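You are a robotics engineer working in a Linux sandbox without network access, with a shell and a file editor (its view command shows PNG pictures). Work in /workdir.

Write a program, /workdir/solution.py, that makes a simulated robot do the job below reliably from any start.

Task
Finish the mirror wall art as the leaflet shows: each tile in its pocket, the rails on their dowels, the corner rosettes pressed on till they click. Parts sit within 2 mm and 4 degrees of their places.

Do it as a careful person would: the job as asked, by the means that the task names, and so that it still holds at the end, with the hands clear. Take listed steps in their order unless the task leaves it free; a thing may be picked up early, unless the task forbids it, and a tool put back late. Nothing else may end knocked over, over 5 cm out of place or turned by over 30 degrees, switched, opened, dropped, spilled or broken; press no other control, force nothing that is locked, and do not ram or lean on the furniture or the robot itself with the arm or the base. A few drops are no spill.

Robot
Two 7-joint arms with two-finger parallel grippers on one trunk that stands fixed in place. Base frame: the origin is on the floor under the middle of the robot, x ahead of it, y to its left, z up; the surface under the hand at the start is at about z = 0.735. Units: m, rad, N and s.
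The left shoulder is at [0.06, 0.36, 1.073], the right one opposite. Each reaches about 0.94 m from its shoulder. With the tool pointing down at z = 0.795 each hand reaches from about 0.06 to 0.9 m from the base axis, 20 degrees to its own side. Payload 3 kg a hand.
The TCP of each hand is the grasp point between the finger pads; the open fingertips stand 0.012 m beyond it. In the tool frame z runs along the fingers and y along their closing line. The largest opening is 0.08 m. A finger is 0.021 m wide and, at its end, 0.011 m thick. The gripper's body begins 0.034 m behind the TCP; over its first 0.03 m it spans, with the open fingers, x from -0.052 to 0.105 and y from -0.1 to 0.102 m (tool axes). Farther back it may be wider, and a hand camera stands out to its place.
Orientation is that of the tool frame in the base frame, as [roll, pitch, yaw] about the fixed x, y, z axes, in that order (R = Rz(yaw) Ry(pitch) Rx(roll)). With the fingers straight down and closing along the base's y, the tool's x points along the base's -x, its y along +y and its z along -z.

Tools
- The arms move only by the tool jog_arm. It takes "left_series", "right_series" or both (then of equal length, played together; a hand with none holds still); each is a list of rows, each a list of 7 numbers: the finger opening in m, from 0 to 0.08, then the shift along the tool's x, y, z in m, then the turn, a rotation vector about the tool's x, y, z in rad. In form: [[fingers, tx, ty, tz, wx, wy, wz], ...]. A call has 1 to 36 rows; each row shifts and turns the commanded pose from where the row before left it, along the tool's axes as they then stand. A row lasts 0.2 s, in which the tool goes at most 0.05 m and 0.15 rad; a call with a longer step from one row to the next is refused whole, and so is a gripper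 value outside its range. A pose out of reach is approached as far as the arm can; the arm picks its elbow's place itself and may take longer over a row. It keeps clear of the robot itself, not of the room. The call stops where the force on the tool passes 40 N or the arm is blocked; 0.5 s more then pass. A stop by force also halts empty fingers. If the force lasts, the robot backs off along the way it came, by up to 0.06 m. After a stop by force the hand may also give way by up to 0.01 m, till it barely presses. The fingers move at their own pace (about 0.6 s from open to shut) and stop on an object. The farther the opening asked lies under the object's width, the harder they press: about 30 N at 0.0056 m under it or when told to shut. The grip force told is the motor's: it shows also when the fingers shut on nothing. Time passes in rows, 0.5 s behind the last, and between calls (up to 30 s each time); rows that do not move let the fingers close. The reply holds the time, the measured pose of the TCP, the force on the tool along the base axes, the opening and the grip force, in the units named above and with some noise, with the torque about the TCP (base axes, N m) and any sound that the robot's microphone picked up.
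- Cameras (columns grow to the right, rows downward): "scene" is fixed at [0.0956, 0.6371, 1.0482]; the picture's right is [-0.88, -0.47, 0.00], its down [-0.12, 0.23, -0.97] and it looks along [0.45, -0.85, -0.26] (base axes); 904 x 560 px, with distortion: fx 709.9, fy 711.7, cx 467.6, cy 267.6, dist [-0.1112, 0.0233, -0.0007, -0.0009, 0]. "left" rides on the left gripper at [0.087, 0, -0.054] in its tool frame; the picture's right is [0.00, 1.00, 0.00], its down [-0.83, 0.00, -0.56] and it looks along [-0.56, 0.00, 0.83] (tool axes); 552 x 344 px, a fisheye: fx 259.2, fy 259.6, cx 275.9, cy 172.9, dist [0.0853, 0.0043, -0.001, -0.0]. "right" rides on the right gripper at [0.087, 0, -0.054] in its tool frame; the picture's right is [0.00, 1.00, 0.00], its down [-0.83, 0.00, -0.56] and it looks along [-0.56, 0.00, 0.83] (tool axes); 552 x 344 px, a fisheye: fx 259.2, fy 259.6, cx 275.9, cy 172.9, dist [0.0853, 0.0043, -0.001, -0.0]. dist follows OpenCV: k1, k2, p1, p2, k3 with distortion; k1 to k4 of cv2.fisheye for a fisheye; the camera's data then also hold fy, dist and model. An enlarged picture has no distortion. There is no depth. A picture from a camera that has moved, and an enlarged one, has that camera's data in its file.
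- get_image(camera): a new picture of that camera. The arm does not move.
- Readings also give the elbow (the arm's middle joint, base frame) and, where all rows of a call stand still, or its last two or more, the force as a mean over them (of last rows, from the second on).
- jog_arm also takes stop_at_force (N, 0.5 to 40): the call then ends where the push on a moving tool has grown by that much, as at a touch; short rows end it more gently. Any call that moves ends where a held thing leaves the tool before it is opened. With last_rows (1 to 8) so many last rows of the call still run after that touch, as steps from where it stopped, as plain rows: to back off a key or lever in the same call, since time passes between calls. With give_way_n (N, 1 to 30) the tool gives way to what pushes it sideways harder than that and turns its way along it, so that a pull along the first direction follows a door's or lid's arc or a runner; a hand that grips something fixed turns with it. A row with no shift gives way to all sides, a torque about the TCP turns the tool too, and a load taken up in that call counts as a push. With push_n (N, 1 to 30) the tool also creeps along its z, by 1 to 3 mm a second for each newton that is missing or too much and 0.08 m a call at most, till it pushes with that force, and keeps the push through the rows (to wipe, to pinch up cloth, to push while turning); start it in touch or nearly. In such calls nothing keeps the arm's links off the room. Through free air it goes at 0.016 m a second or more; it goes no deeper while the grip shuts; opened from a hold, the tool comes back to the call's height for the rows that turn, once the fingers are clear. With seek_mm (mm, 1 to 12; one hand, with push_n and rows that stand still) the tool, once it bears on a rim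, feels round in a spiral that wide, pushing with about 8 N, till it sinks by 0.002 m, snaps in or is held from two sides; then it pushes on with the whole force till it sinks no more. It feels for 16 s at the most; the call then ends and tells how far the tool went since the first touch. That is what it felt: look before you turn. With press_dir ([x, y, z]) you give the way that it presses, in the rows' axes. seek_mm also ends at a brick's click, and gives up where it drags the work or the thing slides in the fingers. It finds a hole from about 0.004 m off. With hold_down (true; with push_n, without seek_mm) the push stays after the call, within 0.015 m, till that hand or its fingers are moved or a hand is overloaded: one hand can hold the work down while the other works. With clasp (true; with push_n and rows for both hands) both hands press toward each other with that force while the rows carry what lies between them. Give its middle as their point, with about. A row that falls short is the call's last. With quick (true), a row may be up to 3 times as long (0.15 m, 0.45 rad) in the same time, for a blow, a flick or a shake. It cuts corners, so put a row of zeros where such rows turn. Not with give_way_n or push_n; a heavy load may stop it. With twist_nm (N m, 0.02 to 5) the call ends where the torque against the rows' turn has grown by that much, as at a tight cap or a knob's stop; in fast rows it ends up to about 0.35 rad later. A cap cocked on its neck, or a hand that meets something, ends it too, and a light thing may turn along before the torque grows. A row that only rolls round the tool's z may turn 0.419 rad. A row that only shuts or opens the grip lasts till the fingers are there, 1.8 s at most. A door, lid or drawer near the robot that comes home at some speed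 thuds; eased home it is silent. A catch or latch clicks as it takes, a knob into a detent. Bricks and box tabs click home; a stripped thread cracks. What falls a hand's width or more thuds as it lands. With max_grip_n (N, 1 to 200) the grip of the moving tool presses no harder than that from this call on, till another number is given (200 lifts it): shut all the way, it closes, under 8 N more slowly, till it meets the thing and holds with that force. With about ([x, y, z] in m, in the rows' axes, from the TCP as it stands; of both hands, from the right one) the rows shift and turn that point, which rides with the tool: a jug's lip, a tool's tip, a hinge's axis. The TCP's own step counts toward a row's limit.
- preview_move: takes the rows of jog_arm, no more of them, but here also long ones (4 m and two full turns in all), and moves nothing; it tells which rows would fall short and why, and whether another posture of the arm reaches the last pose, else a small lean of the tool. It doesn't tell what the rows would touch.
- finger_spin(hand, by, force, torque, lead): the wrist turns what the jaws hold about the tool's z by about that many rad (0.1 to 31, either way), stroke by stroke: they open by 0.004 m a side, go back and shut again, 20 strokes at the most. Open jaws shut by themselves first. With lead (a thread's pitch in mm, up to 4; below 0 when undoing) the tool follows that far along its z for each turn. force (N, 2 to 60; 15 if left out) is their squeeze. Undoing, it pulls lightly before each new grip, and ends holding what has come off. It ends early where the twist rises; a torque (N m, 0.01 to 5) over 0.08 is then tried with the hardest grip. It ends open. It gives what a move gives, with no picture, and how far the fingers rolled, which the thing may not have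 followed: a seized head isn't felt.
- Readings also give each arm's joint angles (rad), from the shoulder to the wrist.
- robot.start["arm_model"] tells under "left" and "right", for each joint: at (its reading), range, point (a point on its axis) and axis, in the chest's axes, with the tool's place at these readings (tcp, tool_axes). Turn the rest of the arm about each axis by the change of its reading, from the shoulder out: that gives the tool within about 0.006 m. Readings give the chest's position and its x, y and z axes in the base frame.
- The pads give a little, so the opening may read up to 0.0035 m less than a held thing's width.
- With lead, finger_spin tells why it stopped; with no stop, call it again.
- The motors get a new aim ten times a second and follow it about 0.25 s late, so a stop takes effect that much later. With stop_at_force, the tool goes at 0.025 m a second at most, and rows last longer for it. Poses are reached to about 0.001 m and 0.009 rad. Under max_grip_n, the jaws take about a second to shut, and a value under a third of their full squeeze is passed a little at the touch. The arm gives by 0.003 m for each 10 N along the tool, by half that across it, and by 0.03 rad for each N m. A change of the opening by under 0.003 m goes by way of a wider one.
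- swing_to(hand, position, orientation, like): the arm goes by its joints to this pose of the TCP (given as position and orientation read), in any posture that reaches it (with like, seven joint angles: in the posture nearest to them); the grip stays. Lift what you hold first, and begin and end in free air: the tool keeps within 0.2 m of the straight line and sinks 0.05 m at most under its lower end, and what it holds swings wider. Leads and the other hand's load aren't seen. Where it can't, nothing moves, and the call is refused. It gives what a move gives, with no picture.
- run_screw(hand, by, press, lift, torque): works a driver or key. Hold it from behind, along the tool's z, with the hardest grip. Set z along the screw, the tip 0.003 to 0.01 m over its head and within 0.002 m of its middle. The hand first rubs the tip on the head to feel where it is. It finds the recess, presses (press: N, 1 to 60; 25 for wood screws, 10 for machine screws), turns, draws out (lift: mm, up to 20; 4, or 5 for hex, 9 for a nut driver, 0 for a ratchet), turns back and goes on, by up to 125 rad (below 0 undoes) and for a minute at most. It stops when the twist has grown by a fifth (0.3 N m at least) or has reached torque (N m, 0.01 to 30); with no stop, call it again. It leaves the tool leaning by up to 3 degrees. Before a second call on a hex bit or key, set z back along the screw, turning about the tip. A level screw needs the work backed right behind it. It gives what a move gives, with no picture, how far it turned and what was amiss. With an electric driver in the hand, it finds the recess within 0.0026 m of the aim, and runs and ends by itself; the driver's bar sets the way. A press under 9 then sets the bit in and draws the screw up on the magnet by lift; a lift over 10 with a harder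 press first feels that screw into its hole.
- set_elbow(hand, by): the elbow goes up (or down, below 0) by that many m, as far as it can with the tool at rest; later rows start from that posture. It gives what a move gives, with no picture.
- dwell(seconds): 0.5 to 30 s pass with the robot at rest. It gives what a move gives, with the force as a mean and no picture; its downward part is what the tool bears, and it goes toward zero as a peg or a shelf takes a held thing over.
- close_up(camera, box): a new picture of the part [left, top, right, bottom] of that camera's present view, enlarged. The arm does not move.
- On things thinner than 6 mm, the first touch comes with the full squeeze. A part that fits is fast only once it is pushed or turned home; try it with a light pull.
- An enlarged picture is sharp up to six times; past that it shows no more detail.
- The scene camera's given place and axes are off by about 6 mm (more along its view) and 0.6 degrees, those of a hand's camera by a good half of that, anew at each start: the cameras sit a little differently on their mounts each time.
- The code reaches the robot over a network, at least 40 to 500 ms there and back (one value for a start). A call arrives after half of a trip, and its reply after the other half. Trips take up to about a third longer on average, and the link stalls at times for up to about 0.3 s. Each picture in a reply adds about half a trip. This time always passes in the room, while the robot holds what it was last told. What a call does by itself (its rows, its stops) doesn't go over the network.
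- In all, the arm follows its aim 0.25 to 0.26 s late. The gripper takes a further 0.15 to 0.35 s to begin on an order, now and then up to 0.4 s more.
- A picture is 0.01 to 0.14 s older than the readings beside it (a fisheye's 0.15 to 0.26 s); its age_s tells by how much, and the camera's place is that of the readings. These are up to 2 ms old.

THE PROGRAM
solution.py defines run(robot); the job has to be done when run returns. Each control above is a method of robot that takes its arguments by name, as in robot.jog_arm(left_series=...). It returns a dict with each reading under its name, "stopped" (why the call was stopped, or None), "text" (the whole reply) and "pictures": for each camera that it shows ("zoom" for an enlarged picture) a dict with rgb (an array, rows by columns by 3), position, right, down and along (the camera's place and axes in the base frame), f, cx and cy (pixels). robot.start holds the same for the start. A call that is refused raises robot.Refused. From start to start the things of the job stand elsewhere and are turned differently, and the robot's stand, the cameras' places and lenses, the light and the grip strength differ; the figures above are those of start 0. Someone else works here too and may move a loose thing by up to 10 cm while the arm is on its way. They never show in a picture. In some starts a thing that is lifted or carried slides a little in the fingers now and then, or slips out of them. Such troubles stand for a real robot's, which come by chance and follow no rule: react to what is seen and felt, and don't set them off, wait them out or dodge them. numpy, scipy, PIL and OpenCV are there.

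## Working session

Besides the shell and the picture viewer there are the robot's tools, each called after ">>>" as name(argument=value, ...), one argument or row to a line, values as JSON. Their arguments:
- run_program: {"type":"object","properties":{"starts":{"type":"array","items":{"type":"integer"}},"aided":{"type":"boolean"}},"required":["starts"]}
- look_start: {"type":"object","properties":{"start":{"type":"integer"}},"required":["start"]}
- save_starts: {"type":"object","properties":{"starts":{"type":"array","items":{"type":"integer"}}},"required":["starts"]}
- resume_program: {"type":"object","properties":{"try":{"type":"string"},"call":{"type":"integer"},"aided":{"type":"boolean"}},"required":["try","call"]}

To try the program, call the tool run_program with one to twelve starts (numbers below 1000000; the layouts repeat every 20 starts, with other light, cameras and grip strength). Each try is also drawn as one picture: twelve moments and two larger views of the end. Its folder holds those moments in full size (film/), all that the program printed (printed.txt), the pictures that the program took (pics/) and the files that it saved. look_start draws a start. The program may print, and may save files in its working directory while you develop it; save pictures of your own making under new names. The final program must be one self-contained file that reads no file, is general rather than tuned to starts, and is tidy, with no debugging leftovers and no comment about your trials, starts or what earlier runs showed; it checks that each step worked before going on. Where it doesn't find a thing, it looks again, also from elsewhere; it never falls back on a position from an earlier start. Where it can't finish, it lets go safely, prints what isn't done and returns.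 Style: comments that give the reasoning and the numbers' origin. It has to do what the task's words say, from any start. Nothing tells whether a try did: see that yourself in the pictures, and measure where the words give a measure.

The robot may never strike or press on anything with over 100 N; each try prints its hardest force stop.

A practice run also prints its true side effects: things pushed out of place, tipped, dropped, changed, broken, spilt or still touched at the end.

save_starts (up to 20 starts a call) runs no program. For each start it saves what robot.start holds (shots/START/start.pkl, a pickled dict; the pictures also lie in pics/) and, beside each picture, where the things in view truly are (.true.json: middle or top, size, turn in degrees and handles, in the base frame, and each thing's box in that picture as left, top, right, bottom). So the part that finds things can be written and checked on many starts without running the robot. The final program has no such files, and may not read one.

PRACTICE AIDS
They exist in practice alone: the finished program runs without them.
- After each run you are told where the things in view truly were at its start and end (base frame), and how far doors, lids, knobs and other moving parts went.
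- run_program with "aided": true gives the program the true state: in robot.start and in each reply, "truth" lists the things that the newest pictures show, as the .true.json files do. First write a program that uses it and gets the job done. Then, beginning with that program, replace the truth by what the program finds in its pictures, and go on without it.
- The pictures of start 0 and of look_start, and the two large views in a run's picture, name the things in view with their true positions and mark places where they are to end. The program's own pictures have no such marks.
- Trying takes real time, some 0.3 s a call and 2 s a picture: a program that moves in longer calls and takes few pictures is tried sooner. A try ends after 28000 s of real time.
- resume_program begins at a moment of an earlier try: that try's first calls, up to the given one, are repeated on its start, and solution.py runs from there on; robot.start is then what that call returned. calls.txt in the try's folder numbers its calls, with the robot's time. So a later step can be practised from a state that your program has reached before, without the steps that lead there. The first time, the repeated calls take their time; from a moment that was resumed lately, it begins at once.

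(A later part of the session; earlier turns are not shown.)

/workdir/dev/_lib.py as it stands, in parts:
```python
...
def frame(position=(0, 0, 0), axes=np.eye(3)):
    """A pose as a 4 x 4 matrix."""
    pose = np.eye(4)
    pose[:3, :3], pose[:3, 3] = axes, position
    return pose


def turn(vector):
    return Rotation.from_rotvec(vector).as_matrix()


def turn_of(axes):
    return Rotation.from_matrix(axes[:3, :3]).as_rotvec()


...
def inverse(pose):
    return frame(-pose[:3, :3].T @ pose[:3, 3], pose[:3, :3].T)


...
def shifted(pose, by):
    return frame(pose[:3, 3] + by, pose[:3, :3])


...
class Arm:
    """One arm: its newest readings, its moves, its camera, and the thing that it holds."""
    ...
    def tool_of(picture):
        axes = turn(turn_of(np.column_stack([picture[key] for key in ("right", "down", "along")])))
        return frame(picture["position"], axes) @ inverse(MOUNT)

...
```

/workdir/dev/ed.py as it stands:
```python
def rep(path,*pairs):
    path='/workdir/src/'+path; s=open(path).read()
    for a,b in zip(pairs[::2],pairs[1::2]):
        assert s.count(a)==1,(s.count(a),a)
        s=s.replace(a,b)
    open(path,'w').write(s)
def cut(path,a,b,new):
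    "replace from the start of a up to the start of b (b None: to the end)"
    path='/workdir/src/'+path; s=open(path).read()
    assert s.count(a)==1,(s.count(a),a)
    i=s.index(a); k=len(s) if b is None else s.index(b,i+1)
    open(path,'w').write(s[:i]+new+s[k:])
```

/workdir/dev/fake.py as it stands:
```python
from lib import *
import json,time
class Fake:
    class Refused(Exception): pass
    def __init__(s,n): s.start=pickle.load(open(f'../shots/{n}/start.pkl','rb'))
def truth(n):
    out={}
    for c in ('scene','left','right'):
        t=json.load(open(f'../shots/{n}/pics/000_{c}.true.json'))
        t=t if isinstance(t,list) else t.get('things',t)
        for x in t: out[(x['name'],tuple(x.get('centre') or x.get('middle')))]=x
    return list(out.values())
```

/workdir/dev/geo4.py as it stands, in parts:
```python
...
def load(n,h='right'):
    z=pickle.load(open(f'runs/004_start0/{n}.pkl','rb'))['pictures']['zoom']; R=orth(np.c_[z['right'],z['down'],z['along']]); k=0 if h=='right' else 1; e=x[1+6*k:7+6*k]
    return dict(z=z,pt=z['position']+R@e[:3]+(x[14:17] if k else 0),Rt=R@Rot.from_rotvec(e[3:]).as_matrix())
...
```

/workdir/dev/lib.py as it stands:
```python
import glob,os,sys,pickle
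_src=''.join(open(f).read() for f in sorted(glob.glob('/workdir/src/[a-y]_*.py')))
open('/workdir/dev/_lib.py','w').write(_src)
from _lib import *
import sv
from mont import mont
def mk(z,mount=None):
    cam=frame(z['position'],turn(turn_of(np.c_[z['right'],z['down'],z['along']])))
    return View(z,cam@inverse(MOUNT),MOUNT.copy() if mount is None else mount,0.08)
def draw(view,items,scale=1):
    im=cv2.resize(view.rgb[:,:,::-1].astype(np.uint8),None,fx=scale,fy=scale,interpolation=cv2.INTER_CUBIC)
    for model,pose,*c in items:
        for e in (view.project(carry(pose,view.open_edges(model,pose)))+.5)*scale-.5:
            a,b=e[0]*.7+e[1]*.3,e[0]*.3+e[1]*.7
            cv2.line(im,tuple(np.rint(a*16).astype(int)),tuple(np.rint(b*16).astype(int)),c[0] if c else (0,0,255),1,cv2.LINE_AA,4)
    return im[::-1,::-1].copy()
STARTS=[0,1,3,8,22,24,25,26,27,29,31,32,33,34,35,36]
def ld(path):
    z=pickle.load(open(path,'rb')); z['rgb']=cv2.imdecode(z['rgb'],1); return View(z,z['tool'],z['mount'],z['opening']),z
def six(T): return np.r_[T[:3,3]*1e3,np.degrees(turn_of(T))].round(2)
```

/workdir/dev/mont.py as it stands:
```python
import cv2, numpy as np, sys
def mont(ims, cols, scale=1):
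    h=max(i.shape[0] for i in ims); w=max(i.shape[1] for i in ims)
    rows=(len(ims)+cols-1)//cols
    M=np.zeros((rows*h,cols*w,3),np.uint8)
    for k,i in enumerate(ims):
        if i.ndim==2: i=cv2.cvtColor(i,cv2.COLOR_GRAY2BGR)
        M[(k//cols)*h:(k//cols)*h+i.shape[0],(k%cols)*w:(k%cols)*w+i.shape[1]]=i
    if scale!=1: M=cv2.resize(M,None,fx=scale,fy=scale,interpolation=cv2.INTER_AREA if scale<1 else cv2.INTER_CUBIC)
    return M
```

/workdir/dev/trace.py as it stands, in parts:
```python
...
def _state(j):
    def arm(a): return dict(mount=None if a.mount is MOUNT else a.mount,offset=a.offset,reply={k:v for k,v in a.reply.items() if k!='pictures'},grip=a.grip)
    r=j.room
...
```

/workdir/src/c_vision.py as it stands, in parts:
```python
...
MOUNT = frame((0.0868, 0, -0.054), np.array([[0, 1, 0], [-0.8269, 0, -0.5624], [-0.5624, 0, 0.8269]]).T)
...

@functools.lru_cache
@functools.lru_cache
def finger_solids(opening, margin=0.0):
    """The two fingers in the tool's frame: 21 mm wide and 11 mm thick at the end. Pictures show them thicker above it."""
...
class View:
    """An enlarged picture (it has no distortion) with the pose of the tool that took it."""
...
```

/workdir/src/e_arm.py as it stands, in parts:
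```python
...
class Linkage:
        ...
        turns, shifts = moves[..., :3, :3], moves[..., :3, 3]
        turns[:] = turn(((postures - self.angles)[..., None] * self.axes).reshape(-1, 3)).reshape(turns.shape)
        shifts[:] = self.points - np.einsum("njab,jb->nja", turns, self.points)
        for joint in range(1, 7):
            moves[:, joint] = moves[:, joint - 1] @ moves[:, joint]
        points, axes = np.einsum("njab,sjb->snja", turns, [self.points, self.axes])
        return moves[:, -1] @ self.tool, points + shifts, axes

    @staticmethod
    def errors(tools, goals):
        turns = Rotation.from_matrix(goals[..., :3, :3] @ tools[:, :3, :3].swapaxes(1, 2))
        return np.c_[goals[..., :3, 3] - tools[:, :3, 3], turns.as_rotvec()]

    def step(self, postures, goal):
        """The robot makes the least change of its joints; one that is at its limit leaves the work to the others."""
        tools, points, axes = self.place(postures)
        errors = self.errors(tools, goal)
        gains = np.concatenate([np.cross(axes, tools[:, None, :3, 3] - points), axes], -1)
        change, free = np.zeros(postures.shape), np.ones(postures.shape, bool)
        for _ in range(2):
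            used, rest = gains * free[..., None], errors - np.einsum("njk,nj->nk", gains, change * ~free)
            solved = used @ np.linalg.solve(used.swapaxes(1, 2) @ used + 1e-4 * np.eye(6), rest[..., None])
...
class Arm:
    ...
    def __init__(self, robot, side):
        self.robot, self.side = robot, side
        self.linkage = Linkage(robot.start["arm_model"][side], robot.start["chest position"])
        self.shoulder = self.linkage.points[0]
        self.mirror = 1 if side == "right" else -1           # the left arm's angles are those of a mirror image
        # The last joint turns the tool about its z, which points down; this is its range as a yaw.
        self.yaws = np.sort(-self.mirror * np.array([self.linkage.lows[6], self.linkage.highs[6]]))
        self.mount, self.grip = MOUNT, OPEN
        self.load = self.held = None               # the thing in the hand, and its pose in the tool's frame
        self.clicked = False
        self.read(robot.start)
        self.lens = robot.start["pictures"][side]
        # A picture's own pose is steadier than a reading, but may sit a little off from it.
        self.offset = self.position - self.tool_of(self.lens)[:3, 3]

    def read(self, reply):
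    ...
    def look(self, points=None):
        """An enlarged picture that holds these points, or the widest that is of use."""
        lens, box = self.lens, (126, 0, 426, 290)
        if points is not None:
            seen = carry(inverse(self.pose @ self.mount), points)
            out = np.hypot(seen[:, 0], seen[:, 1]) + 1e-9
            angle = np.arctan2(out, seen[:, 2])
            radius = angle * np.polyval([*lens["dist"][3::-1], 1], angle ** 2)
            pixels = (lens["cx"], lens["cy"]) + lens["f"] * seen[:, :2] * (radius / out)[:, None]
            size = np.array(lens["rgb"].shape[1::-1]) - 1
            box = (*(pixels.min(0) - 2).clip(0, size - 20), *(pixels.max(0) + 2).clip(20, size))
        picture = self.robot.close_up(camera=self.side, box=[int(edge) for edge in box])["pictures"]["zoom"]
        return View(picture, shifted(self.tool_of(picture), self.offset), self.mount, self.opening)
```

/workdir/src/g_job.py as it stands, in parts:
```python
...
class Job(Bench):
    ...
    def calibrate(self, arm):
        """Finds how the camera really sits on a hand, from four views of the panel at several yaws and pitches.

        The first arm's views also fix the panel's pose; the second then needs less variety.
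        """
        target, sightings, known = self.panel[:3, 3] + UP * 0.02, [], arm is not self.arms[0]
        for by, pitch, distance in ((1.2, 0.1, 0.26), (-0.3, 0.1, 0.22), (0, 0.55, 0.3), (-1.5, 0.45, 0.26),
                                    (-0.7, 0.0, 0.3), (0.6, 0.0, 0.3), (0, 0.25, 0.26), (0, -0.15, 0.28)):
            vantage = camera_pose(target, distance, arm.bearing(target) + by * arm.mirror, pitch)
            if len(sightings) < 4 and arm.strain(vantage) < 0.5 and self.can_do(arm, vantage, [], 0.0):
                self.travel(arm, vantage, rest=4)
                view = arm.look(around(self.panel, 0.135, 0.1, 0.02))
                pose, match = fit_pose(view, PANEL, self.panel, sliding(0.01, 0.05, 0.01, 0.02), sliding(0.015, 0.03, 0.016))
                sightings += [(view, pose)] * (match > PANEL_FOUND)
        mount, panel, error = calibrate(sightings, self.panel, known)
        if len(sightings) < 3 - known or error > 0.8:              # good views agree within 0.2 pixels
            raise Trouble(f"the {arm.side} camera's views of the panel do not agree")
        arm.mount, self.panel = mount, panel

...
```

```bash
cd /workdir; grep -n "take\|insert\|push\|TROUBLE\|held\|check" runs/034_start49/log.txt | cut -d: -f2- | cut -c1-150 | sed -n 1,140p
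```

```text
73s c41 TROUBLE the left camera's views of the panel do not agree
131s c70 TROUBLE the left camera's views of the panel do not agree
196s c101 TROUBLE the left camera's views of the panel do not agree
254s c130 TROUBLE the left camera's views of the panel do not agree
347s c168 take left <black tile 61 x 30 0.70 [0.592, 0.054]> [0.0, 0.0, 18.2, 180.0] 0.042
354s c170 TROUBLE the black tile 61 x 30 has been moved
412s c192 take right <black tile 61 x 30 0.74 [0.532, 0.049]> [0.0, 0.0, 18.2, 180.0] 0.042
424s c199   held [-0.7, 0.0, 18.7] lean 0.003 0.029 35.2
424s c199 insert right seat3 [452.0, -308.5, 751.0, -77.9]
436s c205   push True [0.8, -0.5, 0.4, -0.1, 0.1, 0.1]
442s c210   check ['seat3'] True
448s c214 take right <gold tile 60 x 30 0.85 [0.359, 0.054]> [0.0, 0.0, 18.2, 180.0] 0.042
462s c222   held [-0.1, 0.0, 17.8] lean 0.003 0.029 35.1
462s c222 insert right seat1 [431.7, -212.3, 751.0, -77.9]
478s c231   push True [0.3, -0.4, 0.1, 0.1, -0.2, 0.0]
485s c236   check ['seat1'] True
490s c240 take right <silver tile 53 x 30 0.73 [0.329, 0.162]> [0.0, 0.0, 18.2, -0.0] 0.042
504s c249   held [0.4, 0.0, 19.0] lean 0.005 0.029 35.0
504s c249 insert right seat0 [421.0, -163.1, 751.0, -77.9]
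514s c256   push False [-0.6, -0.2, 3.1, -0.0, 0.0, -0.2]
520s c262   push False [-0.8, 0.3, 5.2, 0.1, -0.2, 0.1]
530s c272   push True [1.4, 0.9, 5.8, -0.2, -0.1, 0.2]
536s c277   check ['seat0'] True
540s c281 take right <silver tile 50 x 30 0.78 [0.432, 0.167]> [0.0, 0.0, 18.2, -0.0] 0.042
554s c288   held [-0.2, 0.0, 18.2] lean 0.001 0.029 34.9
554s c288 insert right seat2 [441.8, -261.3, 751.0, -77.9]
564s c294   push False [0.6, 0.1, 5.1, -0.0, -0.2, 0.1]
570s c299   push True [-1.1, -0.5, 0.4, 0.3, 0.2, -0.1]
580s c307   check ['seat2'] True
589s c314 take right <silver tile 57 x 20 0.78 [0.537, 0.13]> [0.0, 0.0, 18.2, -0.0] 0.032
600s c319   held [0.1, 0.0, 18.6] lean 0.003 0.019 34.8
600s c319 insert right seat6 [480.2, -238.7, 751.0, -77.9]
612s c326   push False [0.4, 0.3, 3.9, 0.2, -0.2, 0.0]
619s c333   push False [0.6, -0.1, 4.1, 0.1, -0.1, -0.0]
625s c339   push False [1.8, -0.2, 5.4, -0.1, -0.1, -0.1]
632s c344   push True [-2.1, -0.2, -0.0, -0.2, 0.1, 0.0]
642s c352   check ['seat6'] True
642s c353 take right <black tile 40 x 20 0.69 [0.5, 0.004]> [0.0, 0.0, 18.2, -0.0] 0.032
659s c362   held [0.3, 0.0, 18.0] lean 0.003 0.019 34.8
659s c362 insert right seat5 [471.1, -195.8, 751.0, -77.9]
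672s c369   push False [-0.5, 0.2, 4.4, -0.1, 0.4, -0.2]
679s c374   push True [-1.2, -0.2, 0.6, 0.0, -0.3, 0.1]
685s c379   check ['seat5'] True
689s c383 take right <gold tile 47 x 20 0.85 [0.495, 0.202]> [0.0, 0.0, 18.2, -0.0] 0.032
702s c391   held [0.5, 0.0, 18.6] lean 0.002 0.019 34.6
702s c391 insert right seat4 [462.8, -157.8, 751.0, -77.8]
716s c401   push False [0.4, -0.3, 4.1, -0.1, 0.1, -0.1]
722s c407   push False [0.1, -0.0, 3.8, 0.0, -0.4, -0.1]
730s c415   push False [2.1, 0.4, 5.3, 0.3, -0.2, -0.1]
738s c421   push True [-2.1, -0.4, 0.0, -0.2, 0.2, 0.3]
744s c426   check ['seat4'] True
749s c430 take right <gold tile 58 x 24 0.80 [0.609, -0.05]> [0.0, 0.0, 18.2, -0.0] 0.036
760s c436   held [0.1, 0.0, 18.1] lean 0.009 0.023 35.0
760s c436 insert right seat9 [410.1, -316.8, 751.0, -77.9]
771s c443   push False [0.5, -0.7, 4.3, -0.1, 0.1, -0.0]
778s c449   push False [-0.1, -0.2, 4.7, 0.4, -0.2, 0.0]
784s c455   push False [2.3, -0.0, 5.1, -0.0, -0.0, 0.0]
790s c460   push True [-2.0, 0.0, -0.2, -0.0, -0.0, 0.1]
797s c465   check ['seat9'] True
806s c472 take right <silver tile 45 x 24 0.82 [0.431, -0.028]> [0.0, 0.0, 18.2, -0.0] 0.036
821s c482   held [0.0, 0.0, 17.9] lean 0.01 0.023 35.0
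821s c482 insert right seat8 [401.2, -275.1, 751.0, -77.8]
833s c489   push True [-0.6, -0.4, 0.3, -0.0, 0.3, -0.1]
839s c494   check ['seat8'] True
869s c506 TROUBLE the black tile 55 x 24 has been moved
939s c536 TROUBLE the black tile 55 x 24 has been moved
1008s c567 TROUBLE the black tile 55 x 24 has been moved
1052s c586 take right <black tile 55 x 24 0.71 [0.538, 0.168]> [5.0, 0.0, 18.6, -180.0] 0.036
1063s c592   held [-4.7, -0.0, 19.3] lean 0.503 0.022 35.4
1078s c600 take right <black tile 55 x 24 0.77 [0.539, 0.167]> [0.0, 0.0, 18.2, -0.0] 0.036
1092s c608   held [-0.3, 0.0, 18.2] lean 0.006 0.023 34.7
1092s c608 insert right seat7 [392.4, -232.2, 751.0, -77.8]
1104s c615   push False [0.7, 0.0, 4.8, -0.2, -0.2, -0.0]
1110s c621   push False [-0.3, 0.5, 4.0, 0.1, 0.2, -0.3]
1119s c629   push False [1.4, -0.4, 5.5, -0.1, 0.4, 0.2]
1125s c634   push True [-2.2, -0.4, 0.4, 0.3, 0.2, 0.2]
1135s c642   check ['seat7'] True
1142s c646 take right <long rail 1.05 [0.415, -0.422]> [0.0, 0.0, 25.0, -0.0] 0.03
1153s c652   held [0.0, 0.0, 24.9] lean 0.004 0.017 35.3
1153s c652 insert right seat10 [534.0, -237.1, 744.0, -89.7]
1165s c659   push False [-0.9, -0.5, 8.2, -0.4, -0.2, 0.1]
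1171s c664   push False [-0.8, -0.0, 8.7, -0.0, 0.4, 0.3]
1178s c670   push False [2.2, 0.6, 8.8, -0.2, 0.4, 0.2]
1186s c676   push False [-1.6, -0.2, 7.5, 0.2, 0.2, 0.3]
1192s c682   push False [-0.4, 1.6, 9.4, -0.2, 0.2, 0.2]
1199s c687   push False [0.4, -1.1, 8.9, -0.0, -0.1, -0.1]
1206s c693   push False [4.4, 0.3, 8.1, -0.1, -0.1, 0.2]
1212s c698   push False [-3.7, -0.2, 8.3, -0.1, -0.1, 0.1]
1219s c703   push False [6.4, 0.1, 8.7, 0.4, 0.2, 0.0]
1227s c710   push False [-6.3, 0.6, 8.3, -0.0, 0.1, 0.0]
1229s c712 TROUBLE the long rail does not go in
1282s c742   check ['seat7'] False
1291s c746 take right <long rail 1.04 [0.416, -0.422]> [0.0, 0.0, 25.0, -0.0] 0.03
1307s c757   held [-0.3, 0.0, 24.9] lean 0.007 0.017 34.8
1307s c757 insert right seat10 [534.4, -237.3, 744.0, -89.7]
1320s c764   push True [-1.1, -0.9, 1.7, 0.3, 0.1, -0.1]
1328s c769   check ['seat10'] True
1332s c773 take right <long rail 0.90 [0.422, -0.484]> [0.0, 0.0, 27.2, -0.0] 0.03
1344s c780   held [-6.4, -0.0, 26.6] lean 0.248 0.017 34.6
1344s c780 insert right seat11 [342.3, -237.9, 744.0, -89.8]
1354s c785   push False [-0.7, 0.8, 7.5, 0.1, -0.2, 0.2]
1361s c790   push False [-0.2, -0.1, 8.1, -0.3, -0.1, -0.0]
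1366s c795   push False [2.1, 0.8, 12.1, 0.2, -0.2, 0.0]
1373s c800   push False [-2.4, 0.1, 5.4, -0.2, 0.0, 0.1]
1380s c807   push False [-0.4, 1.6, 8.5, -0.2, -0.1, 0.2]
1386s c812   push False [-0.0, -0.6, 7.7, 0.0, -0.2, 0.1]
1394s c819   push False [2.8, -0.4, 8.1, -0.0, -0.3, 0.0]
1403s c825   push True [-3.5, -0.8, 0.3, -0.3, 0.0, -0.1]
1414s c832   check ['seat11'] True
1455s c852 take right <short rail 0.84 [0.429, -0.452]> [0.0, 0.0, 25.0, -0.0] 0.03
1468s c860   held [-0.2, 0.0, 24.8] lean 0.005 0.017 35.3
1468s c860 insert right seat12 [439.7, -373.8, 744.0, -179.9]
1477s c865   push True [0.2, 0.2, 0.1, 0.1, 0.2, 0.1]
1485s c870   check ['seat12'] True
1524s c884 take right <short rail 0.89 [0.439, -0.515]> [0.0, 0.0, 25.0, -0.0] 0.03
1535s c890   held [0.7, 0.0, 25.0] lean 0.002 0.017 35.5
1535s c890 insert right seat13 [439.5, -101.4, 744.0, -179.9]
1546s c896   push True [0.4, 0.2, 1.3, -0.1, 0.3, -0.1]
1552s c901   check ['seat13'] True
1556s c905 take right <rosette 0.82 [0.596, -0.128]> [0.0, 0.0, 36.0, 180.0] 0.048
1568s c912   held [0.1, 0.0, 36.1] lean 0.009 0.034 34.7
1568s c912 insert right seat17 [535.3, -101.4, 744.0, 0.1]
1579s c916   push True [-0.6, 0.3, -0.1, -0.0, 0.1, -0.1]
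1585s c921   check ['seat17'] True
1589s c925 take right <rosette 0.80 [0.647, -0.365]> [0.0, 0.0, 36.0, -135.0] 0.048
1604s c935   held [-0.2, 0.0, 36.7] lean 0.006 0.034 34.6
1604s c935 insert right seat16 [535.9, -374.2, 744.0, 0.0]
1616s c940   push True [-1.3, 0.7, -0.1, 0.1, -0.0, 0.2]
1622s c945   check ['seat16'] True
1626s c949 take right <rosette 0.81 [0.585, -0.317]> [0.0, 0.0, 36.0, 180.0] 0.048
1637s c956   held [0.1, 0.0, 36.2] lean 0.004 0.034 34.7
1637s c956 insert right seat14 [344.5, -102.3, 744.0, 44.9]
1650s c965   push False [0.3, -0.3, 21.6, -0.2, -0.1, 0.2]
1659s c969   push True [0.6, 1.0, -0.6, 0.1, 0.1, -0.2]
1665s c974   check ['seat14'] True
1676s c980 take right <rosette 0.78 [0.67, -0.462]> [0.0, 0.0, 38.2, -180.0] 0.048
1692s c991   held [-9.5, -0.0, 37.6] lean 0.248 0.034 35.3
1692s c991 insert right seat15 [343.4, -374.5, 744.0, -0.2]
1707s c999   push True [-1.5, 0.3, -0.3, -0.0, 0.3, 0.2]
1720s c1006   check ['seat15'] True
```

```bash
cd /workdir/dev; cat > an41.py <<'EOF'
from lib import *
np.set_printoptions(suppress=True,linewidth=170)
seen={}
for f in glob.glob('/workdir/runs/*/start.pkl')+glob.glob('/workdir/shots/*/start.pkl'):
    n=int(f.split('/')[-2].split('start')[-1])
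    if n in seen: continue
    st=pickle.load(open(f,'rb')); o=[]
    for s in('right','left'):
        pose=frame(st[s+'_position'],Rotation.from_euler('xyz',st[s+'_orientation']).as_matrix())
        o.append(six(inverse(pose)@Arm.tool_of(st['pictures'][s])))
    seen[n]=np.r_[o[0],o[1]]
A=np.array(list(seen.values())); print(len(A),'mean',A.mean(0).round(2),'\nsd',A.std(0).round(3),'\nmax',np.abs(A-A.mean(0)).max(0).round(2))
for n in sorted(seen):
    if np.abs(seen[n][:3]-A.mean(0)[:3]).max()>0.6: print(n,seen[n])
EOF
python3 an41.py
```

```text
28 mean [-0.15  0.01 -0.09 -0.01 -0.   -0.05 -0.38  0.12  2.04 -0.01 -0.01 -0.03] 
sd [0.298 0.228 0.237 0.049 0.053 0.058 0.769 0.945 0.304 0.061 0.057 0.054] 
max [1.08 0.51 0.54 0.13 0.12 0.18 1.5  1.58 0.79 0.16 0.14 0.12]
49 [ 0.93  0.32  0.45 -0.01  0.03 -0.03  1.12 -0.01  1.94 -0.03  0.03 -0.02]
```

```bash
cd /workdir/dev; cat > _e.py <<'EOF'
from ed import *
rep('e_arm.py','''        self.lens = robot.start["pictures"][side]
        # A picture's own pose is steadier than a reading, but may sit a little off from it.
        self.offset = self.position - self.tool_of(self.lens)[:3, 3]
''','''        self.lens = robot.start["pictures"][side]
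''','''    @staticmethod
    def tool_of(picture):
        axes = turn(turn_of(np.column_stack([picture[key] for key in ("right", "down", "along")])))
        return frame(picture["position"], axes) @ inverse(MOUNT)

''','','''        return View(picture, shifted(self.tool_of(picture), self.offset), self.mount, self.opening)''',
'''        # A picture's own axes are steadier than a reading's, but its place may sit 2 mm off from the readings.
        axes = turn(turn_of(np.column_stack([picture[key] for key in ("right", "down", "along")])))
        return View(picture, frame(self.position, axes @ MOUNT[:3, :3].T), self.mount, self.opening)''')
rep('c_vision.py','@functools.lru_cache\n@functools.lru_cache\n','@functools.lru_cache\n')
rep('g_job.py','error > 0.8:              # good views agree within 0.2 pixels','error > 1.0:              # good views agree within 0.45 pixels')
EOF
python3 _e.py; sed -i 's/offset=a.offset,//' trace.py; grep -n "offset\|tool_of" fake.py kin2.py stuck.py resurvey.py 2>/dev/null | head; cd ..; awk '$2>="c494" && $2<="c600" && length($2)==4' runs/034_start49/log.txt | grep -v "fit v.* panel\|state\|park" | cut -c1-260
```

```text
839s c494     fit v135 silver tile 45 x 24 0.744 [1.0, 0.4, -0.0, -0.0, -0.0, 0.2]
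839s c494   check ['seat8'] True
839s c495 lean 0.2 3.552 [[0.558, 0.22, 0.742], 107.0, 0]
839s c495 drag right <black tile 55 x 24 0.72 [0.558, 0.221]> [566.8, 221.4, 762.5, -25.6] 0.0 [-0.038, -0.092, 0.0]
850s c498     lower 20.0 2 -> True 14.8 [-0.2, 0.0, 1.5]
859s c500   dragged [[0.547, 0.187, 0.742], 109.0, 0]
865s c503  inspect v136 <black tile 55 x 24 1.00 [0.524, 0.138]> False [523.7, 138.0, 734.6, 106.5] []
869s c506 TROUBLE the black tile 55 x 24 has been moved
869s c506 survey
898s c521  room 0.261 -0.638 4 [437.7, -237.7, 735.0, -89.7] <long rail 0.90 [0.415, -0.422]> <black tile 55 x 24 0.79 [0.548, 0.188]> <long rail 0.79 [0.422, -0.484]> <rosette 0.79 [0.597, -0.128]> <rosette 0.78 [0.585, -0.317]> <rosette 0.78 [0.648, -0.364]>
912s c524  inspect v145 <black tile 55 x 24 0.64 [0.548, 0.189]> True [547.5, 189.0, 734.7, 108.6] [[0.06, 'rosette']]
912s c525 lean 0.2 4.0 [[0.547, 0.187, 0.742], 109.0, 0]
912s c525 drag right <black tile 55 x 24 0.64 [0.548, 0.189]> [543.8, 186.8, 762.5, -131.6] 0.0 [-0.038, -0.092, 0.0]
923s c528     lower 20.0 2 -> True 15.3 [-0.4, -0.3, 0.4]
932s c530   dragged [[0.543, 0.179, 0.742], 112.0, 0]
935s c533  inspect v146 <black tile 55 x 24 1.00 [0.513, 0.106]> False [513.1, 105.8, 734.7, 108.6] []
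939s c536 TROUBLE the black tile 55 x 24 has been moved
939s c536 survey
968s c551  room 0.263 -0.638 4 [437.7, -237.7, 735.0, -89.7] <long rail 0.98 [0.416, -0.421]> <long rail 0.85 [0.422, -0.484]> <black tile 55 x 24 0.83 [0.543, 0.181]> <rosette 0.77 [0.597, -0.128]> <short rail 0.90 [0.445, -0.549]> <rosette 0.79 [0.586, -0.31
980s c554  inspect v155 <black tile 55 x 24 0.69 [0.543, 0.18]> True [542.8, 180.2, 734.8, 111.8] [[0.07, 'rosette']]
980s c555 lean 0.2 4.0 [[0.543, 0.179, 0.742], 112.0, 0]
980s c555 drag right <black tile 55 x 24 0.69 [0.543, 0.18]> [539.0, 178.0, 762.6, -131.8] 0.0 [-0.038, -0.092, 0.0]
992s c559     lower 20.0 2 -> True 14.5 [0.1, 0.6, 0.7]
1001s c561   dragged [[0.538, 0.166, 0.742], 114.0, 0]
1004s c564  inspect v156 <black tile 55 x 24 1.00 [0.508, 0.097]> False [508.3, 97.1, 734.8, 111.8] []
1008s c567 TROUBLE the black tile 55 x 24 has been moved
1008s c567 survey
1037s c582  room 0.263 -0.638 4 [437.6, -237.7, 735.0, -89.8] <long rail 0.92 [0.416, -0.421]> <black tile 55 x 24 0.84 [0.539, 0.168]> <long rail 0.83 [0.422, -0.484]> <rosette 0.82 [0.597, -0.128]> <rosette 0.79 [0.585, -0.317]> <rosette 0.75 [0.648, -0.364]
1052s c585  inspect v165 <black tile 55 x 24 0.71 [0.538, 0.168]> True [538.3, 167.8, 734.8, 114.2] [[0.06, 'rosette']]
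1052s c586 take right <black tile 55 x 24 0.71 [0.538, 0.168]> [5.0, 0.0, 18.6, -180.0] 0.036
1057s c588     fit v166 black tile 55 x 24 0.689 [0.3, -0.2, 0.0, 0.0, -0.0, -0.0]
1062s c591     lower 21.8 6 -> False 21.0 [-0.8, -0.5, 0.4]
1063s c592   held [-4.7, -0.0, 19.3] lean 0.503 0.022 35.4
1063s c592 set_down right [538.3, 167.8, 735.0, 159.2]
1069s c594     lower 26.0 4 -> True 19.2 [-0.4, 0.4, -0.3]
1078s c599  inspect v167 <black tile 55 x 24 0.77 [0.539, 0.167]> True [539.3, 167.1, 734.9, 158.9] [[0.08, 'rosette']]
1078s c600 take right <black tile 55 x 24 0.77 [0.539, 0.167]> [0.0, 0.0, 18.2, -0.0] 0.036
```

```bash
cd /workdir; grep -h -A12 " lean " runs/03[0-4]*/log.txt | grep " lean 0\|dragged\| drag \| lean 1" | grep -v held | cut -c1-200 | head -100
```

```text
306s c143 lean 0.45 4.0 [[0.528, 0.302, 0.742], 86.0, 0]
306s c143 drag right <black tile 61 x 30 0.67 [0.529, 0.304]> [536.2, 306.6, 764.2, -5.2] 0.0 [-0.071, -0.071, 0.0]
332s c150   dragged [[0.458, 0.231, 0.742], 86.0, 0]
816s c414 lean 0.3 4.0 [[0.449, -0.521, 0.746], -1.0, 0]
816s c414 drag right <short rail 0.90 [0.449, -0.521]> [449.2, -539.8, 764.7, 89.2] 0.03 [0.001, 0.1, 0.0]
837s c422   dragged [[0.452, -0.421, 0.746], -1.0, 0]
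214s c119 lean 0.2 4.0 [[0.556, -0.001, 0.742], 83.0, 0]
214s c119 drag left <silver tile 53 x 30 0.78 [0.556, -0.001]> [566.2, 1.0, 762.6, 173.9] 0.0 [-0.071, -0.071, 0.0]
240s c126   dragged [[0.486, -0.071, 0.742], 81.0, 0]
784s c442 lean 0.5 2.861 [[0.378, -0.537, 0.746], 8.0, 0]
784s c442 drag right <short rail 0.88 [0.377, -0.537]> [379.2, -552.6, 765.5, 98.0] 0.03 [-0.014, 0.099, 0.0]
804s c450   dragged [[0.365, -0.441, 0.746], 8.0, 0]
697s c373 lean 0.7 4.0 [[0.323, -0.54, 0.746], -15.0, 0]
697s c373 drag right <short rail 0.85 [0.323, -0.54]> [319.8, -552.3, 765.8, -105.0] 0.03 [0.026, 0.097, 0.0]
718s c382   dragged [[0.349, -0.446, 0.746], -15.0, 0]
763s c408 lean 0.95 1.703 [[0.376, -0.622, 0.746], -3.0, 0]
763s c408 drag right <short rail 0.78 [0.375, -0.622]> [320.4, -617.0, 772.6, -93.4] 0.0 [0.045, 0.022, 0.0]
794s c414   dragged [[0.376, -0.623, 0.746], -3.0, 0]
820s c422 lean 0.95 1.494 [[0.376, -0.623, 0.746], -3.0, 0]
820s c422 drag right <short rail 0.78 [0.375, -0.623]> [320.7, -617.2, 772.6, -93.5] 0.0 [0.045, 0.022, 0.0]
841s c429   dragged [[0.376, -0.623, 0.746], -3.0, 0]
869s c437 lean 0.95 0.953 [[0.376, -0.623, 0.746], -3.0, 0]
869s c437 drag right <short rail 0.78 [0.376, -0.623]> [321.2, -617.8, 772.6, -93.4] 0.0 [0.045, 0.022, 0.0]
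889s c444   dragged [[0.377, -0.624, 0.746], -3.0, 0]
917s c452 lean 0.95 0.4 [[0.377, -0.624, 0.746], -3.0, 0]
917s c452 drag right <short rail 0.76 [0.377, -0.624]> [321.9, -618.4, 772.6, -93.3] 0.0 [0.045, 0.022, 0.0]
938s c459   dragged [[0.377, -0.625, 0.746], -3.0, 0]
963s c467 lean 0.95 -0.835 [[0.377, -0.625, 0.746], -3.0, 0]
963s c467 drag right <short rail 0.77 [0.377, -0.625]> [322.4, -619.7, 772.6, -93.0] 0.0 [0.045, 0.023, 0.0]
981s c472   dragged [[0.378, -0.626, 0.746], -4.0, 0]
1005s c480 lean 0.95 -1.81 [[0.378, -0.626, 0.746], -4.0, 0]
1005s c480 drag right <short rail 0.77 [0.378, -0.626]> [322.8, -620.5, 772.6, -93.8] 0.0 [-0.042, 0.028, 0.0]
1026s c487   dragged [[0.378, -0.626, 0.746], -3.0, 0]
1121s c515 lean 0.95 -1.909 [[0.378, -0.626, 0.746], -3.0, 0]
1121s c515 drag right <short rail 0.77 [0.377, -0.626]> [322.2, -620.7, 772.5, -93.4] 0.0 [-0.042, 0.028, 0.0]
1142s c521   dragged [[0.377, -0.626, 0.746], -3.0, 0]
395s c209 lean 0.3 -1.759 [[0.607, 0.153, 0.742], 65.0, 0]
395s c209 drag left <gold tile 47 x 20 0.78 [0.608, 0.152]> [617.2, 155.9, 763.5, -80.8] 0.0 [-0.035, -0.035, 0.0]
416s c217   dragged [[0.585, 0.125, 0.742], 65.0, 0]
434s c225 lean 0.2 -0.848 [[0.585, 0.125, 0.742], 65.0, 0]
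434s c225 drag left <gold tile 47 x 20 0.84 [0.585, 0.125]> [586.3, 133.8, 762.7, 110.9] 0.0 [-0.092, -0.038, 0.0]
456s c233   dragged [[0.5, 0.09, 0.742], 66.0, 0]
724s c386 lean 0.3 4.0 [[0.428, -0.563, 0.746], 5.0, 0]
724s c386 drag right <short rail 0.90 [0.428, -0.563]> [429.7, -581.9, 764.7, 95.0] 0.03 [-0.009, 0.1, 0.0]
742s c392   dragged [[0.421, -0.464, 0.746], 5.0, 0]
798s c419 lean 0.95 1.037 [[0.311, -0.623, 0.746], 3.0, 0]
798s c419 drag right <short rail 0.73 [0.312, -0.623]> [366.7, -617.7, 772.5, -86.7] 0.0 [0.084, 0.055, 0.0]
816s c424   dragged [[0.312, -0.623, 0.746], 3.0, 0]
844s c432 lean 0.95 -1.727 [[0.312, -0.623, 0.746], 3.0, 0]
844s c432 drag right <short rail 0.80 [0.312, -0.623]> [312.4, -620.6, 772.5, -87.4] 0.0 [0.084, 0.054, 0.0]
924s c463 lean 0.95 -0.162 [[0.313, -0.623, 0.746], 2.0, 0]
924s c463 drag right <short rail 0.74 [0.313, -0.623]> [368.1, -619.1, 772.5, -87.7] 0.0 [0.085, 0.053, 0.0]
945s c470   dragged [[0.313, -0.623, 0.746], 2.0, 0]
973s c478 lean 0.95 -0.323 [[0.313, -0.623, 0.746], 2.0, 0]
973s c478 drag right <short rail 0.80 [0.313, -0.623]> [368.2, -619.3, 772.5, -88.0] 0.0 [0.085, 0.053, 0.0]
1053s c507 lean 0.95 -0.536 [[0.313, -0.623, 0.746], 2.0, 0]
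1053s c507 drag right <short rail 0.75 [0.314, -0.623]> [368.6, -619.6, 772.6, -88.4] 0.0 [0.085, 0.052, 0.0]
1135s c539 lean 0.95 -1.674 [[0.314, -0.623, 0.746], 1.0, 0]
1135s c539 drag right <short rail 0.72 [0.315, -0.623]> [314.5, -620.9, 772.5, -89.4] 0.0 [0.086, 0.051, 0.0]
1199s c563 lean 0.95 -1.841 [[0.314, -0.623, 0.746], 1.0, 0]
1199s c563 drag right <short rail 0.71 [0.315, -0.623]> [314.7, -621.1, 772.5, -89.4] 0.0 [0.086, 0.051, 0.0]
208s c102 lean 0.7 4.0 [[0.323, -0.54, 0.746], -15.0, 0]
208s c102 drag right <short rail 0.84 [0.323, -0.54]> [319.7, -552.2, 765.9, -104.8] 0.03 [0.025, 0.097, 0.0]
230s c111   dragged [[0.35, -0.443, 0.746], -15.0, 0]
279s c141 lean 1.05 -2.126 [[0.376, -0.622, 0.746], -3.0, 0]
279s c141 drag right <short rail 0.78 [0.375, -0.622]> [310.3, -621.2, 770.6, -93.1] 0.0 [-0.031, 0.025, 0.0]
301s c146   dragged [[0.349, -0.605, 0.746], -15.0, 0]
324s c154 lean 0.95 0.6 [[0.349, -0.605, 0.746], -15.0, 0]
324s c154 drag right <short rail 0.81 [0.349, -0.605]> [346.7, -612.7, 765.7, -104.8] 0.03 [0.026, 0.097, 0.0]
345s c163   dragged [[0.373, -0.51, 0.746], -15.0, 0]
233s c118 lean 0.3 4.0 [[0.428, -0.563, 0.746], 5.0, 0]
233s c118 drag right <short rail 0.92 [0.428, -0.563]> [429.7, -581.8, 764.6, 95.0] 0.03 [-0.009, 0.1, 0.0]
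252s c125   dragged [[0.42, -0.465, 0.746], 5.0, 0]
293s c147 lean 1.05 -2.661 [[0.311, -0.623, 0.746], 3.0, 0]
293s c147 drag right <short rail 0.75 [0.312, -0.623]> [376.9, -621.7, 770.7, -86.6] 0.0 [0.031, 0.025, 0.0]
309s c152   dragged [[0.337, -0.604, 0.746], 16.0, 0]
337s c160 lean 0.95 0.249 [[0.337, -0.604, 0.746], 16.0, 0]
337s c160 drag right <short rail 0.78 [0.338, -0.605]> [340.1, -612.8, 765.5, -74.5] 0.03 [-0.008, 0.029, 0.0]
350s c165   dragged [[0.33, -0.577, 0.746], 15.0, 0]
421s c191 lean 0.85 4.0 [[0.33, -0.577, 0.746], 15.0, 0]
421s c191 drag right <short rail 0.92 [0.33, -0.578]> [331.7, -582.9, 771.2, -74.9] 0.0 [0.026, 0.031, 0.0]
440s c199   dragged [[0.346, -0.539, 0.746], 17.0, 0]
598s c312 lean 0.3 4.0 [[0.546, -0.556, 0.746], 0.0, 0]
598s c312 drag right <short rail 0.87 [0.546, -0.556]> [545.5, -574.3, 764.7, 89.7] 0.03 [0.0, 0.1, 0.0]
617s c317   dragged [[0.548, -0.457, 0.746], 0.0, 0]
650s c338 lean 0.95 -2.452 [[0.539, -0.612, 0.746], 8.0, 0]
650s c338 drag right <short rail 0.84 [0.539, -0.613]> [539.9, -618.4, 765.6, -82.0] 0.03 [-0.014, 0.099, 0.0]
669s c344   dragged [[0.526, -0.516, 0.746], 8.0, 0]
646s c364 lean 0.3 -0.243 [[0.605, -0.63, 0.746], 2.0, 0]
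646s c364 drag right <short rail 0.85 [0.605, -0.63]> [605.6, -645.6, 764.6, 92.2] 0.03 [-0.004, 0.1, 0.0]
665s c370   dragged [[0.603, -0.528, 0.746], 2.0, 0]
839s c495 lean 0.2 3.552 [[0.558, 0.22, 0.742], 107.0, 0]
839s c495 drag right <black tile 55 x 24 0.72 [0.558, 0.221]> [566.8, 221.4, 762.5, -25.6] 0.0 [-0.038, -0.092, 0.0]
859s c500   dragged [[0.547, 0.187, 0.742], 109.0, 0]
912s c525 lean 0.2 4.0 [[0.547, 0.187, 0.742], 109.0, 0]
912s c525 drag right <black tile 55 x 24 0.64 [0.548, 0.189]> [543.8, 186.8, 762.5, -131.6] 0.0 [-0.038, -0.092, 0.0]
932s c530   dragged [[0.543, 0.179, 0.742], 112.0, 0]
980s c555 lean 0.2 4.0 [[0.543, 0.179, 0.742], 112.0, 0]
980s c555 drag right <black tile 55 x 24 0.69 [0.543, 0.18]> [539.0, 178.0, 762.6, -131.8] 0.0 [-0.038, -0.092, 0.0]
1001s c561   dragged [[0.538, 0.166, 0.742], 114.0, 0]
```

```bash
cd /workdir; grep -B14 -A8 "STOP" runs/034_start48/log.txt | cut -c1-230 | head -60; grep -n "^27[5-9] \|^28[0-2] " runs/034_start48/joints.txt | cut -c1-120; sed -n 274,282p runs/034_start48/calls.txt | cut -c1-250; grep -h "STOP" runs/03[1-4]*/log.txt | cut -c1-200
```

```text
473s c265     fit v54 panel 0.779 [-0.2, 0.3, -0.0, 0.0, -0.0, 0.0]
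473s c265     fit v54 gold tile 58 x 24 0.766 [-0.0, -0.5, -0.0, 0.0, 0.0, 0.3]
473s c265   check ['seat9'] True
473s c265 state 9
473s c266 take right <black tile 55 x 24 0.65 [0.526, 0.178]> [0.0, 0.0, 18.2, -0.0] 0.036
479s c268     fit v55 black tile 55 x 24 0.671 [-0.3, 0.8, -0.0, -0.0, -0.0, -0.3]
483s c270     lower 22.2 6 -> False 21.6 [-0.5, 0.1, -0.1]
485s c272   held [-0.1, 0.0, 17.5] lean 0.007 0.023 32.1
485s c272 insert right seat7 [509.5, -284.8, 751.0, -75.8]
490s c274     fit v56 black tile 55 x 24 0.776 [0.3, 0.3, -0.0, -0.0, -0.0, 0.0]
490s c274     fit v56 panel 0.715 [0.1, 0.3, -0.0, 0.0, -0.0, 0.1]
490s c274     fit v56 panel 0.715 [0.0, 0.3, -0.0, -0.0, -0.0, 0.1]
495s c277     lower 8.6 4 -> False 8.1 [0.7, 0.9, 1.8]
495s c277   push True [0.1, -0.2, 0.0, -0.1, -0.3, -0.1]
496s c278    STOP stopped in row 1 (right hand): the force on the tool passed its limit at 40 N (the readings are from after the stop); the commanded pose is now the me [509.4, -285.1, 768.3, -75.8] 0.028
496s c278 TROUBLE the right arm stopped in row 1 (right hand): the force on the tool passed its limit at 40 N (the readings are from after the stop); the commanded pose is now the measured one
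500s c280 survey
528s c295     fit v63 panel 0.81 [0.5, -1.4, 0.0, 0.0, 0.0, -0.8]
528s c295     fit v63 panel 0.766 [-0.4, 1.4, 0.0, -0.0, 0.0, -0.8]
528s c295     fit v63 panel 0.809 [-0.1, 0.1, 0.0, 0.0, 0.0, -0.1]
531s c298     fit v64 panel 0.648 [0.1, 0.1, 0.0, -0.0, 0.0, 0.1]
531s c298     fit v64 panel 0.648 [0.1, 0.1, 0.0, -0.0, 0.0, 0.1]
531s c298     fit v64 black tile 55 x 24 0.797 [0.4, 0.1, -0.0, 0.0, 0.0, 0.3]
181:275 492 right [508.5, -284.0, 775.4, -75.7] [0.229, 0.384, -0.045, 2.517, 0.091, 0.241, -1.721] [0.2499, -0.3177, 1.
182:276 493 right [509.6, -284.7, 776.6, -75.7] [0.25, 0.382, -0.068, 2.513, 0.072, 0.25, -1.702] [0.2512, -0.3171, 1.33
183:277 495 right [509.4, -284.9, 768.5, -75.8] [0.241, 0.407, -0.059, 2.506, 0.077, 0.23, -1.707] [0.2574, -0.3147, 1.3
184:278 496 right [509.4, -285.1, 768.3, -75.8] [0.241, 0.407, -0.058, 2.508, 0.077, 0.23, -1.707] [0.2574, -0.3147, 1.3
185:279 498 right [509.3, -285.1, 768.4, -75.8] [0.241, 0.407, -0.058, 2.508, 0.077, 0.23, -1.707] [0.2574, -0.3147, 1.3
186:280 500 right [509.5, -284.7, 818.5, -75.8] [0.255, 0.255, -0.079, 2.539, 0.042, 0.351, -1.681] [0.2151, -0.3253, 1.
187:281 505 right [575.9, -423.5, 1096.0, -179.7] [0.143, -0.044, -0.258, 2.033, -0.021, 1.251, -0.113] [0.1284, -0.3702
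274 489.8 s close_up
275 491.7 s jog_arm
276 492.7 s jog_arm
277 495.0 s jog_arm
278 496.1 s jog_arm
279 497.5 s jog_arm
280 499.6 s jog_arm
281 505.1 s jog_arm
282 505.2 s close_up
903s c462    STOP stopped in row 10 (right hand): the held thing left the tool; the commanded pose is now the measured one [436.0, -41.6, 819.1, -177.7] 0.0
863s c438    STOP stopped in row 29 (right hand): the force on the tool passed its limit at 40 N (the readings are from after the stop); the commanded pose is now the m [385.9, -572.0, 750.6, -87.1] 0
988s c482    STOP stopped in row 26 (right hand): the force on the tool passed its limit at 40 N (the readings are from after the stop); the commanded pose is now the m [429.8, -579.2, 750.6, -87.1] 0
1072s c514    STOP stopped in row 29 (right hand): the force on the tool passed its limit at 40 N (the readings are from after the stop); the commanded pose is now the m [446.1, -571.4, 750.6, -88.1] 
1139s c540    STOP stopped in row 11 (right hand): the arm was blocked (arm near the robot's body); the commanded pose is now the measured one [366.6, -502.0, 879.0, -91.9] 0.0
1215s c566    STOP stopped in row 28 (right hand): the force on the tool passed its limit at 40 N (the readings are from after the stop); the commanded pose is now the m [385.5, -577.5, 750.9, -89.2] 
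352s c166    STOP stopped in row 4 (right hand): the arm was blocked (arm near the robot's body); the commanded pose is now the measured one [334.6, -574.3, 822.2, -75.4] 0.031
356s c168    STOP stopped in row 6 (right hand): the arm was blocked (arm near the robot's body); the commanded pose is now the measured one [334.9, -575.6, 856.0, -75.3] 0.036
690s c354    STOP stopped in row 8 (right hand): the held thing left the tool; the commanded pose is now the measured one [525.5, -389.5, 820.1, -174.7] 0.0
496s c278    STOP stopped in row 1 (right hand): the force on the tool passed its limit at 40 N (the readings are from after the stop); the commanded pose is now the me [509.4, -285.1, 768.3, -75.8] 0
```

```bash
cd /workdir; for f in $(grep -l "left the tool\|slipped" runs/*/log.txt); do echo == $f; grep -B7 -A22 "left the tool" $f | grep "take\|held\|insert\|STOP\|inspect\|set_down" | cut -c1-200; done; grep -l "left the tool\|slipped" runs/*/printed.txt
```

```text
== runs/019_start22/log.txt
62s c26  inspect v12 <long rail 1.05 [0.532, -0.424]> True [532.2, -424.2, 735.0, -179.6] [[0.92, 'short rail']]
62s c27 take right <long rail 1.05 [0.532, -0.424]> [0.0, 0.0, 24.0, -0.0] 0.024
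76s c35   held [0.6, 0.0, 23.4] 0.017 40.2
76s c35 insert seat1 [424.4, -243.9, 744.0, -91.1]
78s c36    STOP stopped in row 7 (right hand): the held thing left the tool; the commanded pose is now the measured one [508.5, -384.9, 818.0, -160.3] 0.0
120s c54  inspect v21 <long rail 0.94 [0.53, -0.426]> True [530.0, -425.8, 734.9, -170.5] [[0.82, 'short rail']]
120s c55 take right <long rail 0.94 [0.53, -0.426]> [-24.0, 0.0, 24.0, -0.0] 0.024
132s c61   held [23.6, -0.0, 24.3] 0.017 39.6
132s c61 insert seat1 [424.3, -243.8, 744.0, -91.1]
155s c72  inspect v25 <long rail 1.05 [0.567, -0.474]> True [566.8, -473.7, 735.0, 175.7] [[0.92, 'short rail']]
== runs/021_start24/log.txt
112s c47  inspect v16 <long rail 0.84 [0.422, -0.508]> True [422.1, -508.3, 734.8, 178.9] [[0.71, 'short rail']]
112s c48 take right <long rail 0.84 [0.422, -0.508]> [0.0, 0.0, 24.0, -0.0] 0.03
129s c56   held [-0.0, 0.0, 23.6] 0.017 40.9
129s c56 insert seat1 [259.2, -248.9, 744.0, -86.6]
131s c57    STOP stopped in row 7 (right hand): the held thing left the tool; the commanded pose is now the measured one [412.6, -460.7, 826.3, -167.0] 0.0
175s c73  inspect v25 <long rail 0.83 [0.423, -0.501]> True [422.9, -501.4, 734.8, -179.2] [[0.7, 'short rail']]
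175s c74 take right <long rail 0.83 [0.423, -0.501]> [0.0, 0.0, 24.0, -0.0] 0.03
192s c82   held [-0.5, 0.0, 23.2] 0.017 40.6
192s c82 insert seat1 [258.8, -248.6, 744.0, -86.6]
197s c83 set_down right [422.9, -501.4, 734.8, -179.2]
== runs/030_start0/log.txt
749s c364  inspect v85 <rosette 0.79 [0.666, -0.277]> True [666.2, -276.6, 734.6, 0.0] []
749s c365 take right <rosette 0.79 [0.666, -0.277]> [0.0, 0.0, 36.0, 180.0] 0.048
760s c370   held [0.1, 0.0, 36.8] lean 0.001 0.034 30.0
760s c370 insert seat17 [390.8, -345.9, 744.0, -3.6]
762s c371    STOP stopped in row 7 (right hand): the held thing left the tool; the commanded pose is now the measured one [564.4, -300.6, 835.3, 178.7] 0.0
798s c387  inspect v94 <rosette 0.78 [0.666, -0.276]> True [665.9, -276.2, 734.7, 0.0] []
798s c388 take right <rosette 0.78 [0.666, -0.276]> [0.0, 0.0, 36.0, 180.0] 0.048
815s c398   held [-0.2, 0.0, 36.0] lean 0.003 0.034 30.8
815s c398 insert seat17 [391.4, -345.9, 744.0, -3.5]
== runs/031_start12/log.txt
886s c451  inspect v88 <rosette 0.77 [0.553, -0.011]> True [553.0, -10.9, 734.7, 0.0] []
886s c452 take right <rosette 0.77 [0.553, -0.011]> [0.0, 0.0, 36.0, 180.0] 0.048
901s c461   held [-0.2, 0.0, 36.6] lean 0.004 0.034 30.2
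901s c461 insert right seat17 [437.1, -40.6, 744.0, 2.0]
903s c462    STOP stopped in row 10 (right hand): the held thing left the tool; the commanded pose is now the measured one [436.0, -41.6, 819.1, -177.7] 0.0
945s c482  inspect v97 <rosette 0.81 [0.517, -0.021]> True [516.9, -21.3, 734.8, 0.0] []
945s c483 take right <rosette 0.81 [0.517, -0.021]> [0.0, 0.0, 36.0, -135.0] 0.048
956s c489   held [0.7, 0.0, 36.4] lean 0.004 0.035 29.8
956s c489 insert right seat17 [437.1, -40.6, 744.0, 2.0]
== runs/034_start42/log.txt
677s c347  inspect v72 <short rail 0.86 [0.526, -0.516]> True [525.7, -516.1, 735.1, -171.9] []
677s c348 take right <short rail 0.86 [0.526, -0.516]> [0.0, 0.0, 25.0, -0.0] 0.03
688s c353   held [0.4, 0.0, 24.4] lean 0.005 0.017 24.1
688s c353 insert right seat13 [522.4, -109.6, 744.0, 179.1]
690s c354    STOP stopped in row 8 (right hand): the held thing left the tool; the commanded pose is now the measured one [525.5, -389.5, 820.1, -174.7] 0.0
731s c374  inspect v81 <short rail 0.85 [0.535, -0.538]> True [534.8, -538.3, 735.1, 172.6] []
740s c377 take right <short rail 0.85 [0.535, -0.538]> [65.0, 0.0, 18.6, -0.0] 0.03
755s c386   held [-48.2, 0.0, 46.9] lean 0.497 0.017 24.1
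755s c386 set_down right [580.0, -500.0, 735.0, 172.6]
774s c395  inspect v83 <short rail 0.94 [0.58, -0.5]> True [580.1, -499.8, 735.0, 172.8] []
774s c396 take right <short rail 0.94 [0.58, -0.5]> [0.0, 0.0, 25.0, -0.0] 0.03
784s c401   held [0.3, 0.0, 24.4] lean 0.001 0.017 24.5
runs/021_start24/printed.txt
runs/030_start0/printed.txt
runs/031_start12/printed.txt
runs/034_start42/printed.txt
```

```bash
cd /workdir/dev; cat resurvey.py | head -40; ls ../runs | tail -40 | tr '\n' ' '; grep -h " room " ../runs/02[7-9]*/log.txt ../runs/03*/log.txt | cut -c1-70 | awk '{print $4}' | sort | uniq -c | tr '\n' ';'
```

```text
from st2 import *
from fake import truth
def one(n):
    s=state(n); views=[ld(rundir(n)+f'/v{k}.pkl')[0] for k in range(1,7)]
    for v in views: v.mount=s['right']['mount']
    room=Room(views); room.find_leaflets(s['panel']); things=find_things(views,room,PANEL,s['panel'],SHAPES)
    old=[t for t in s['things'] if t[2] and t[5]]; out=[]; ghosts=[]; used=set()
    for t in things:
        k=min(range(len(old)),key=lambda k:apart(old[k][1].mean(0),t.spot))
        if apart(old[k][1].mean(0),t.spot)<.012 and k not in used: out.append(old[k]); used.add(k)
        else:
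            out.append(([(m,x.name,p) for m,x,p in t.guesses],t.solid.corners,False,0,t.match,t.shape and t.shape.name,t.pose))
            if t.spot[1]<.2: ghosts.append((t.spot[:2].round(2).tolist(),round(float(t.match),2)))
    pickle.dump(out,open(f'things{n}.pkl','wb'))
    miss=[x['name'] for x in truth(n) if 'panel' not in x['name'] and min(apart(x['centre'],t.spot) for t in things)>.015]
    return n,len(things),'missed',miss,[old[k][5] for k in range(len(old)) if k not in used],'others',ghosts,round(room.front-s['room']['front'],3),round(room.end-s['room']['end'],3),len(room.leaflets)-len(s['leaflets'])
if __name__=='__main__':
    from multiprocessing import Pool
    for r in Pool(2).imap(one,[int(a) for a in sys.argv[1:]] or range(20)): print(*r,flush=True)
023_start18 024_start18 024_start24 025_start18 026_start18 026_start24 027_start4 027_start9 028_start0 028_start1 028_start10 028_start2 028_start3 028_start5 028_start6 028_start7 028_start8 029_start11 029_start12 029_start13 029_start14 029_start15 029_start16 029_start17 029_start18 029_start19 030_start0 030_start2 031_start12 031_start6 032_start18 032_start4 033_start18 033_start4 034_start42 034_start48 034_start49 034_start51 034_start53 034_start54      13 0.21;     18 0.212;      2 0.26;      5 0.261;      4 0.263;      1 0.309;      4 0.311;      9 0.36;      4 0.362;      4 0.41;
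```

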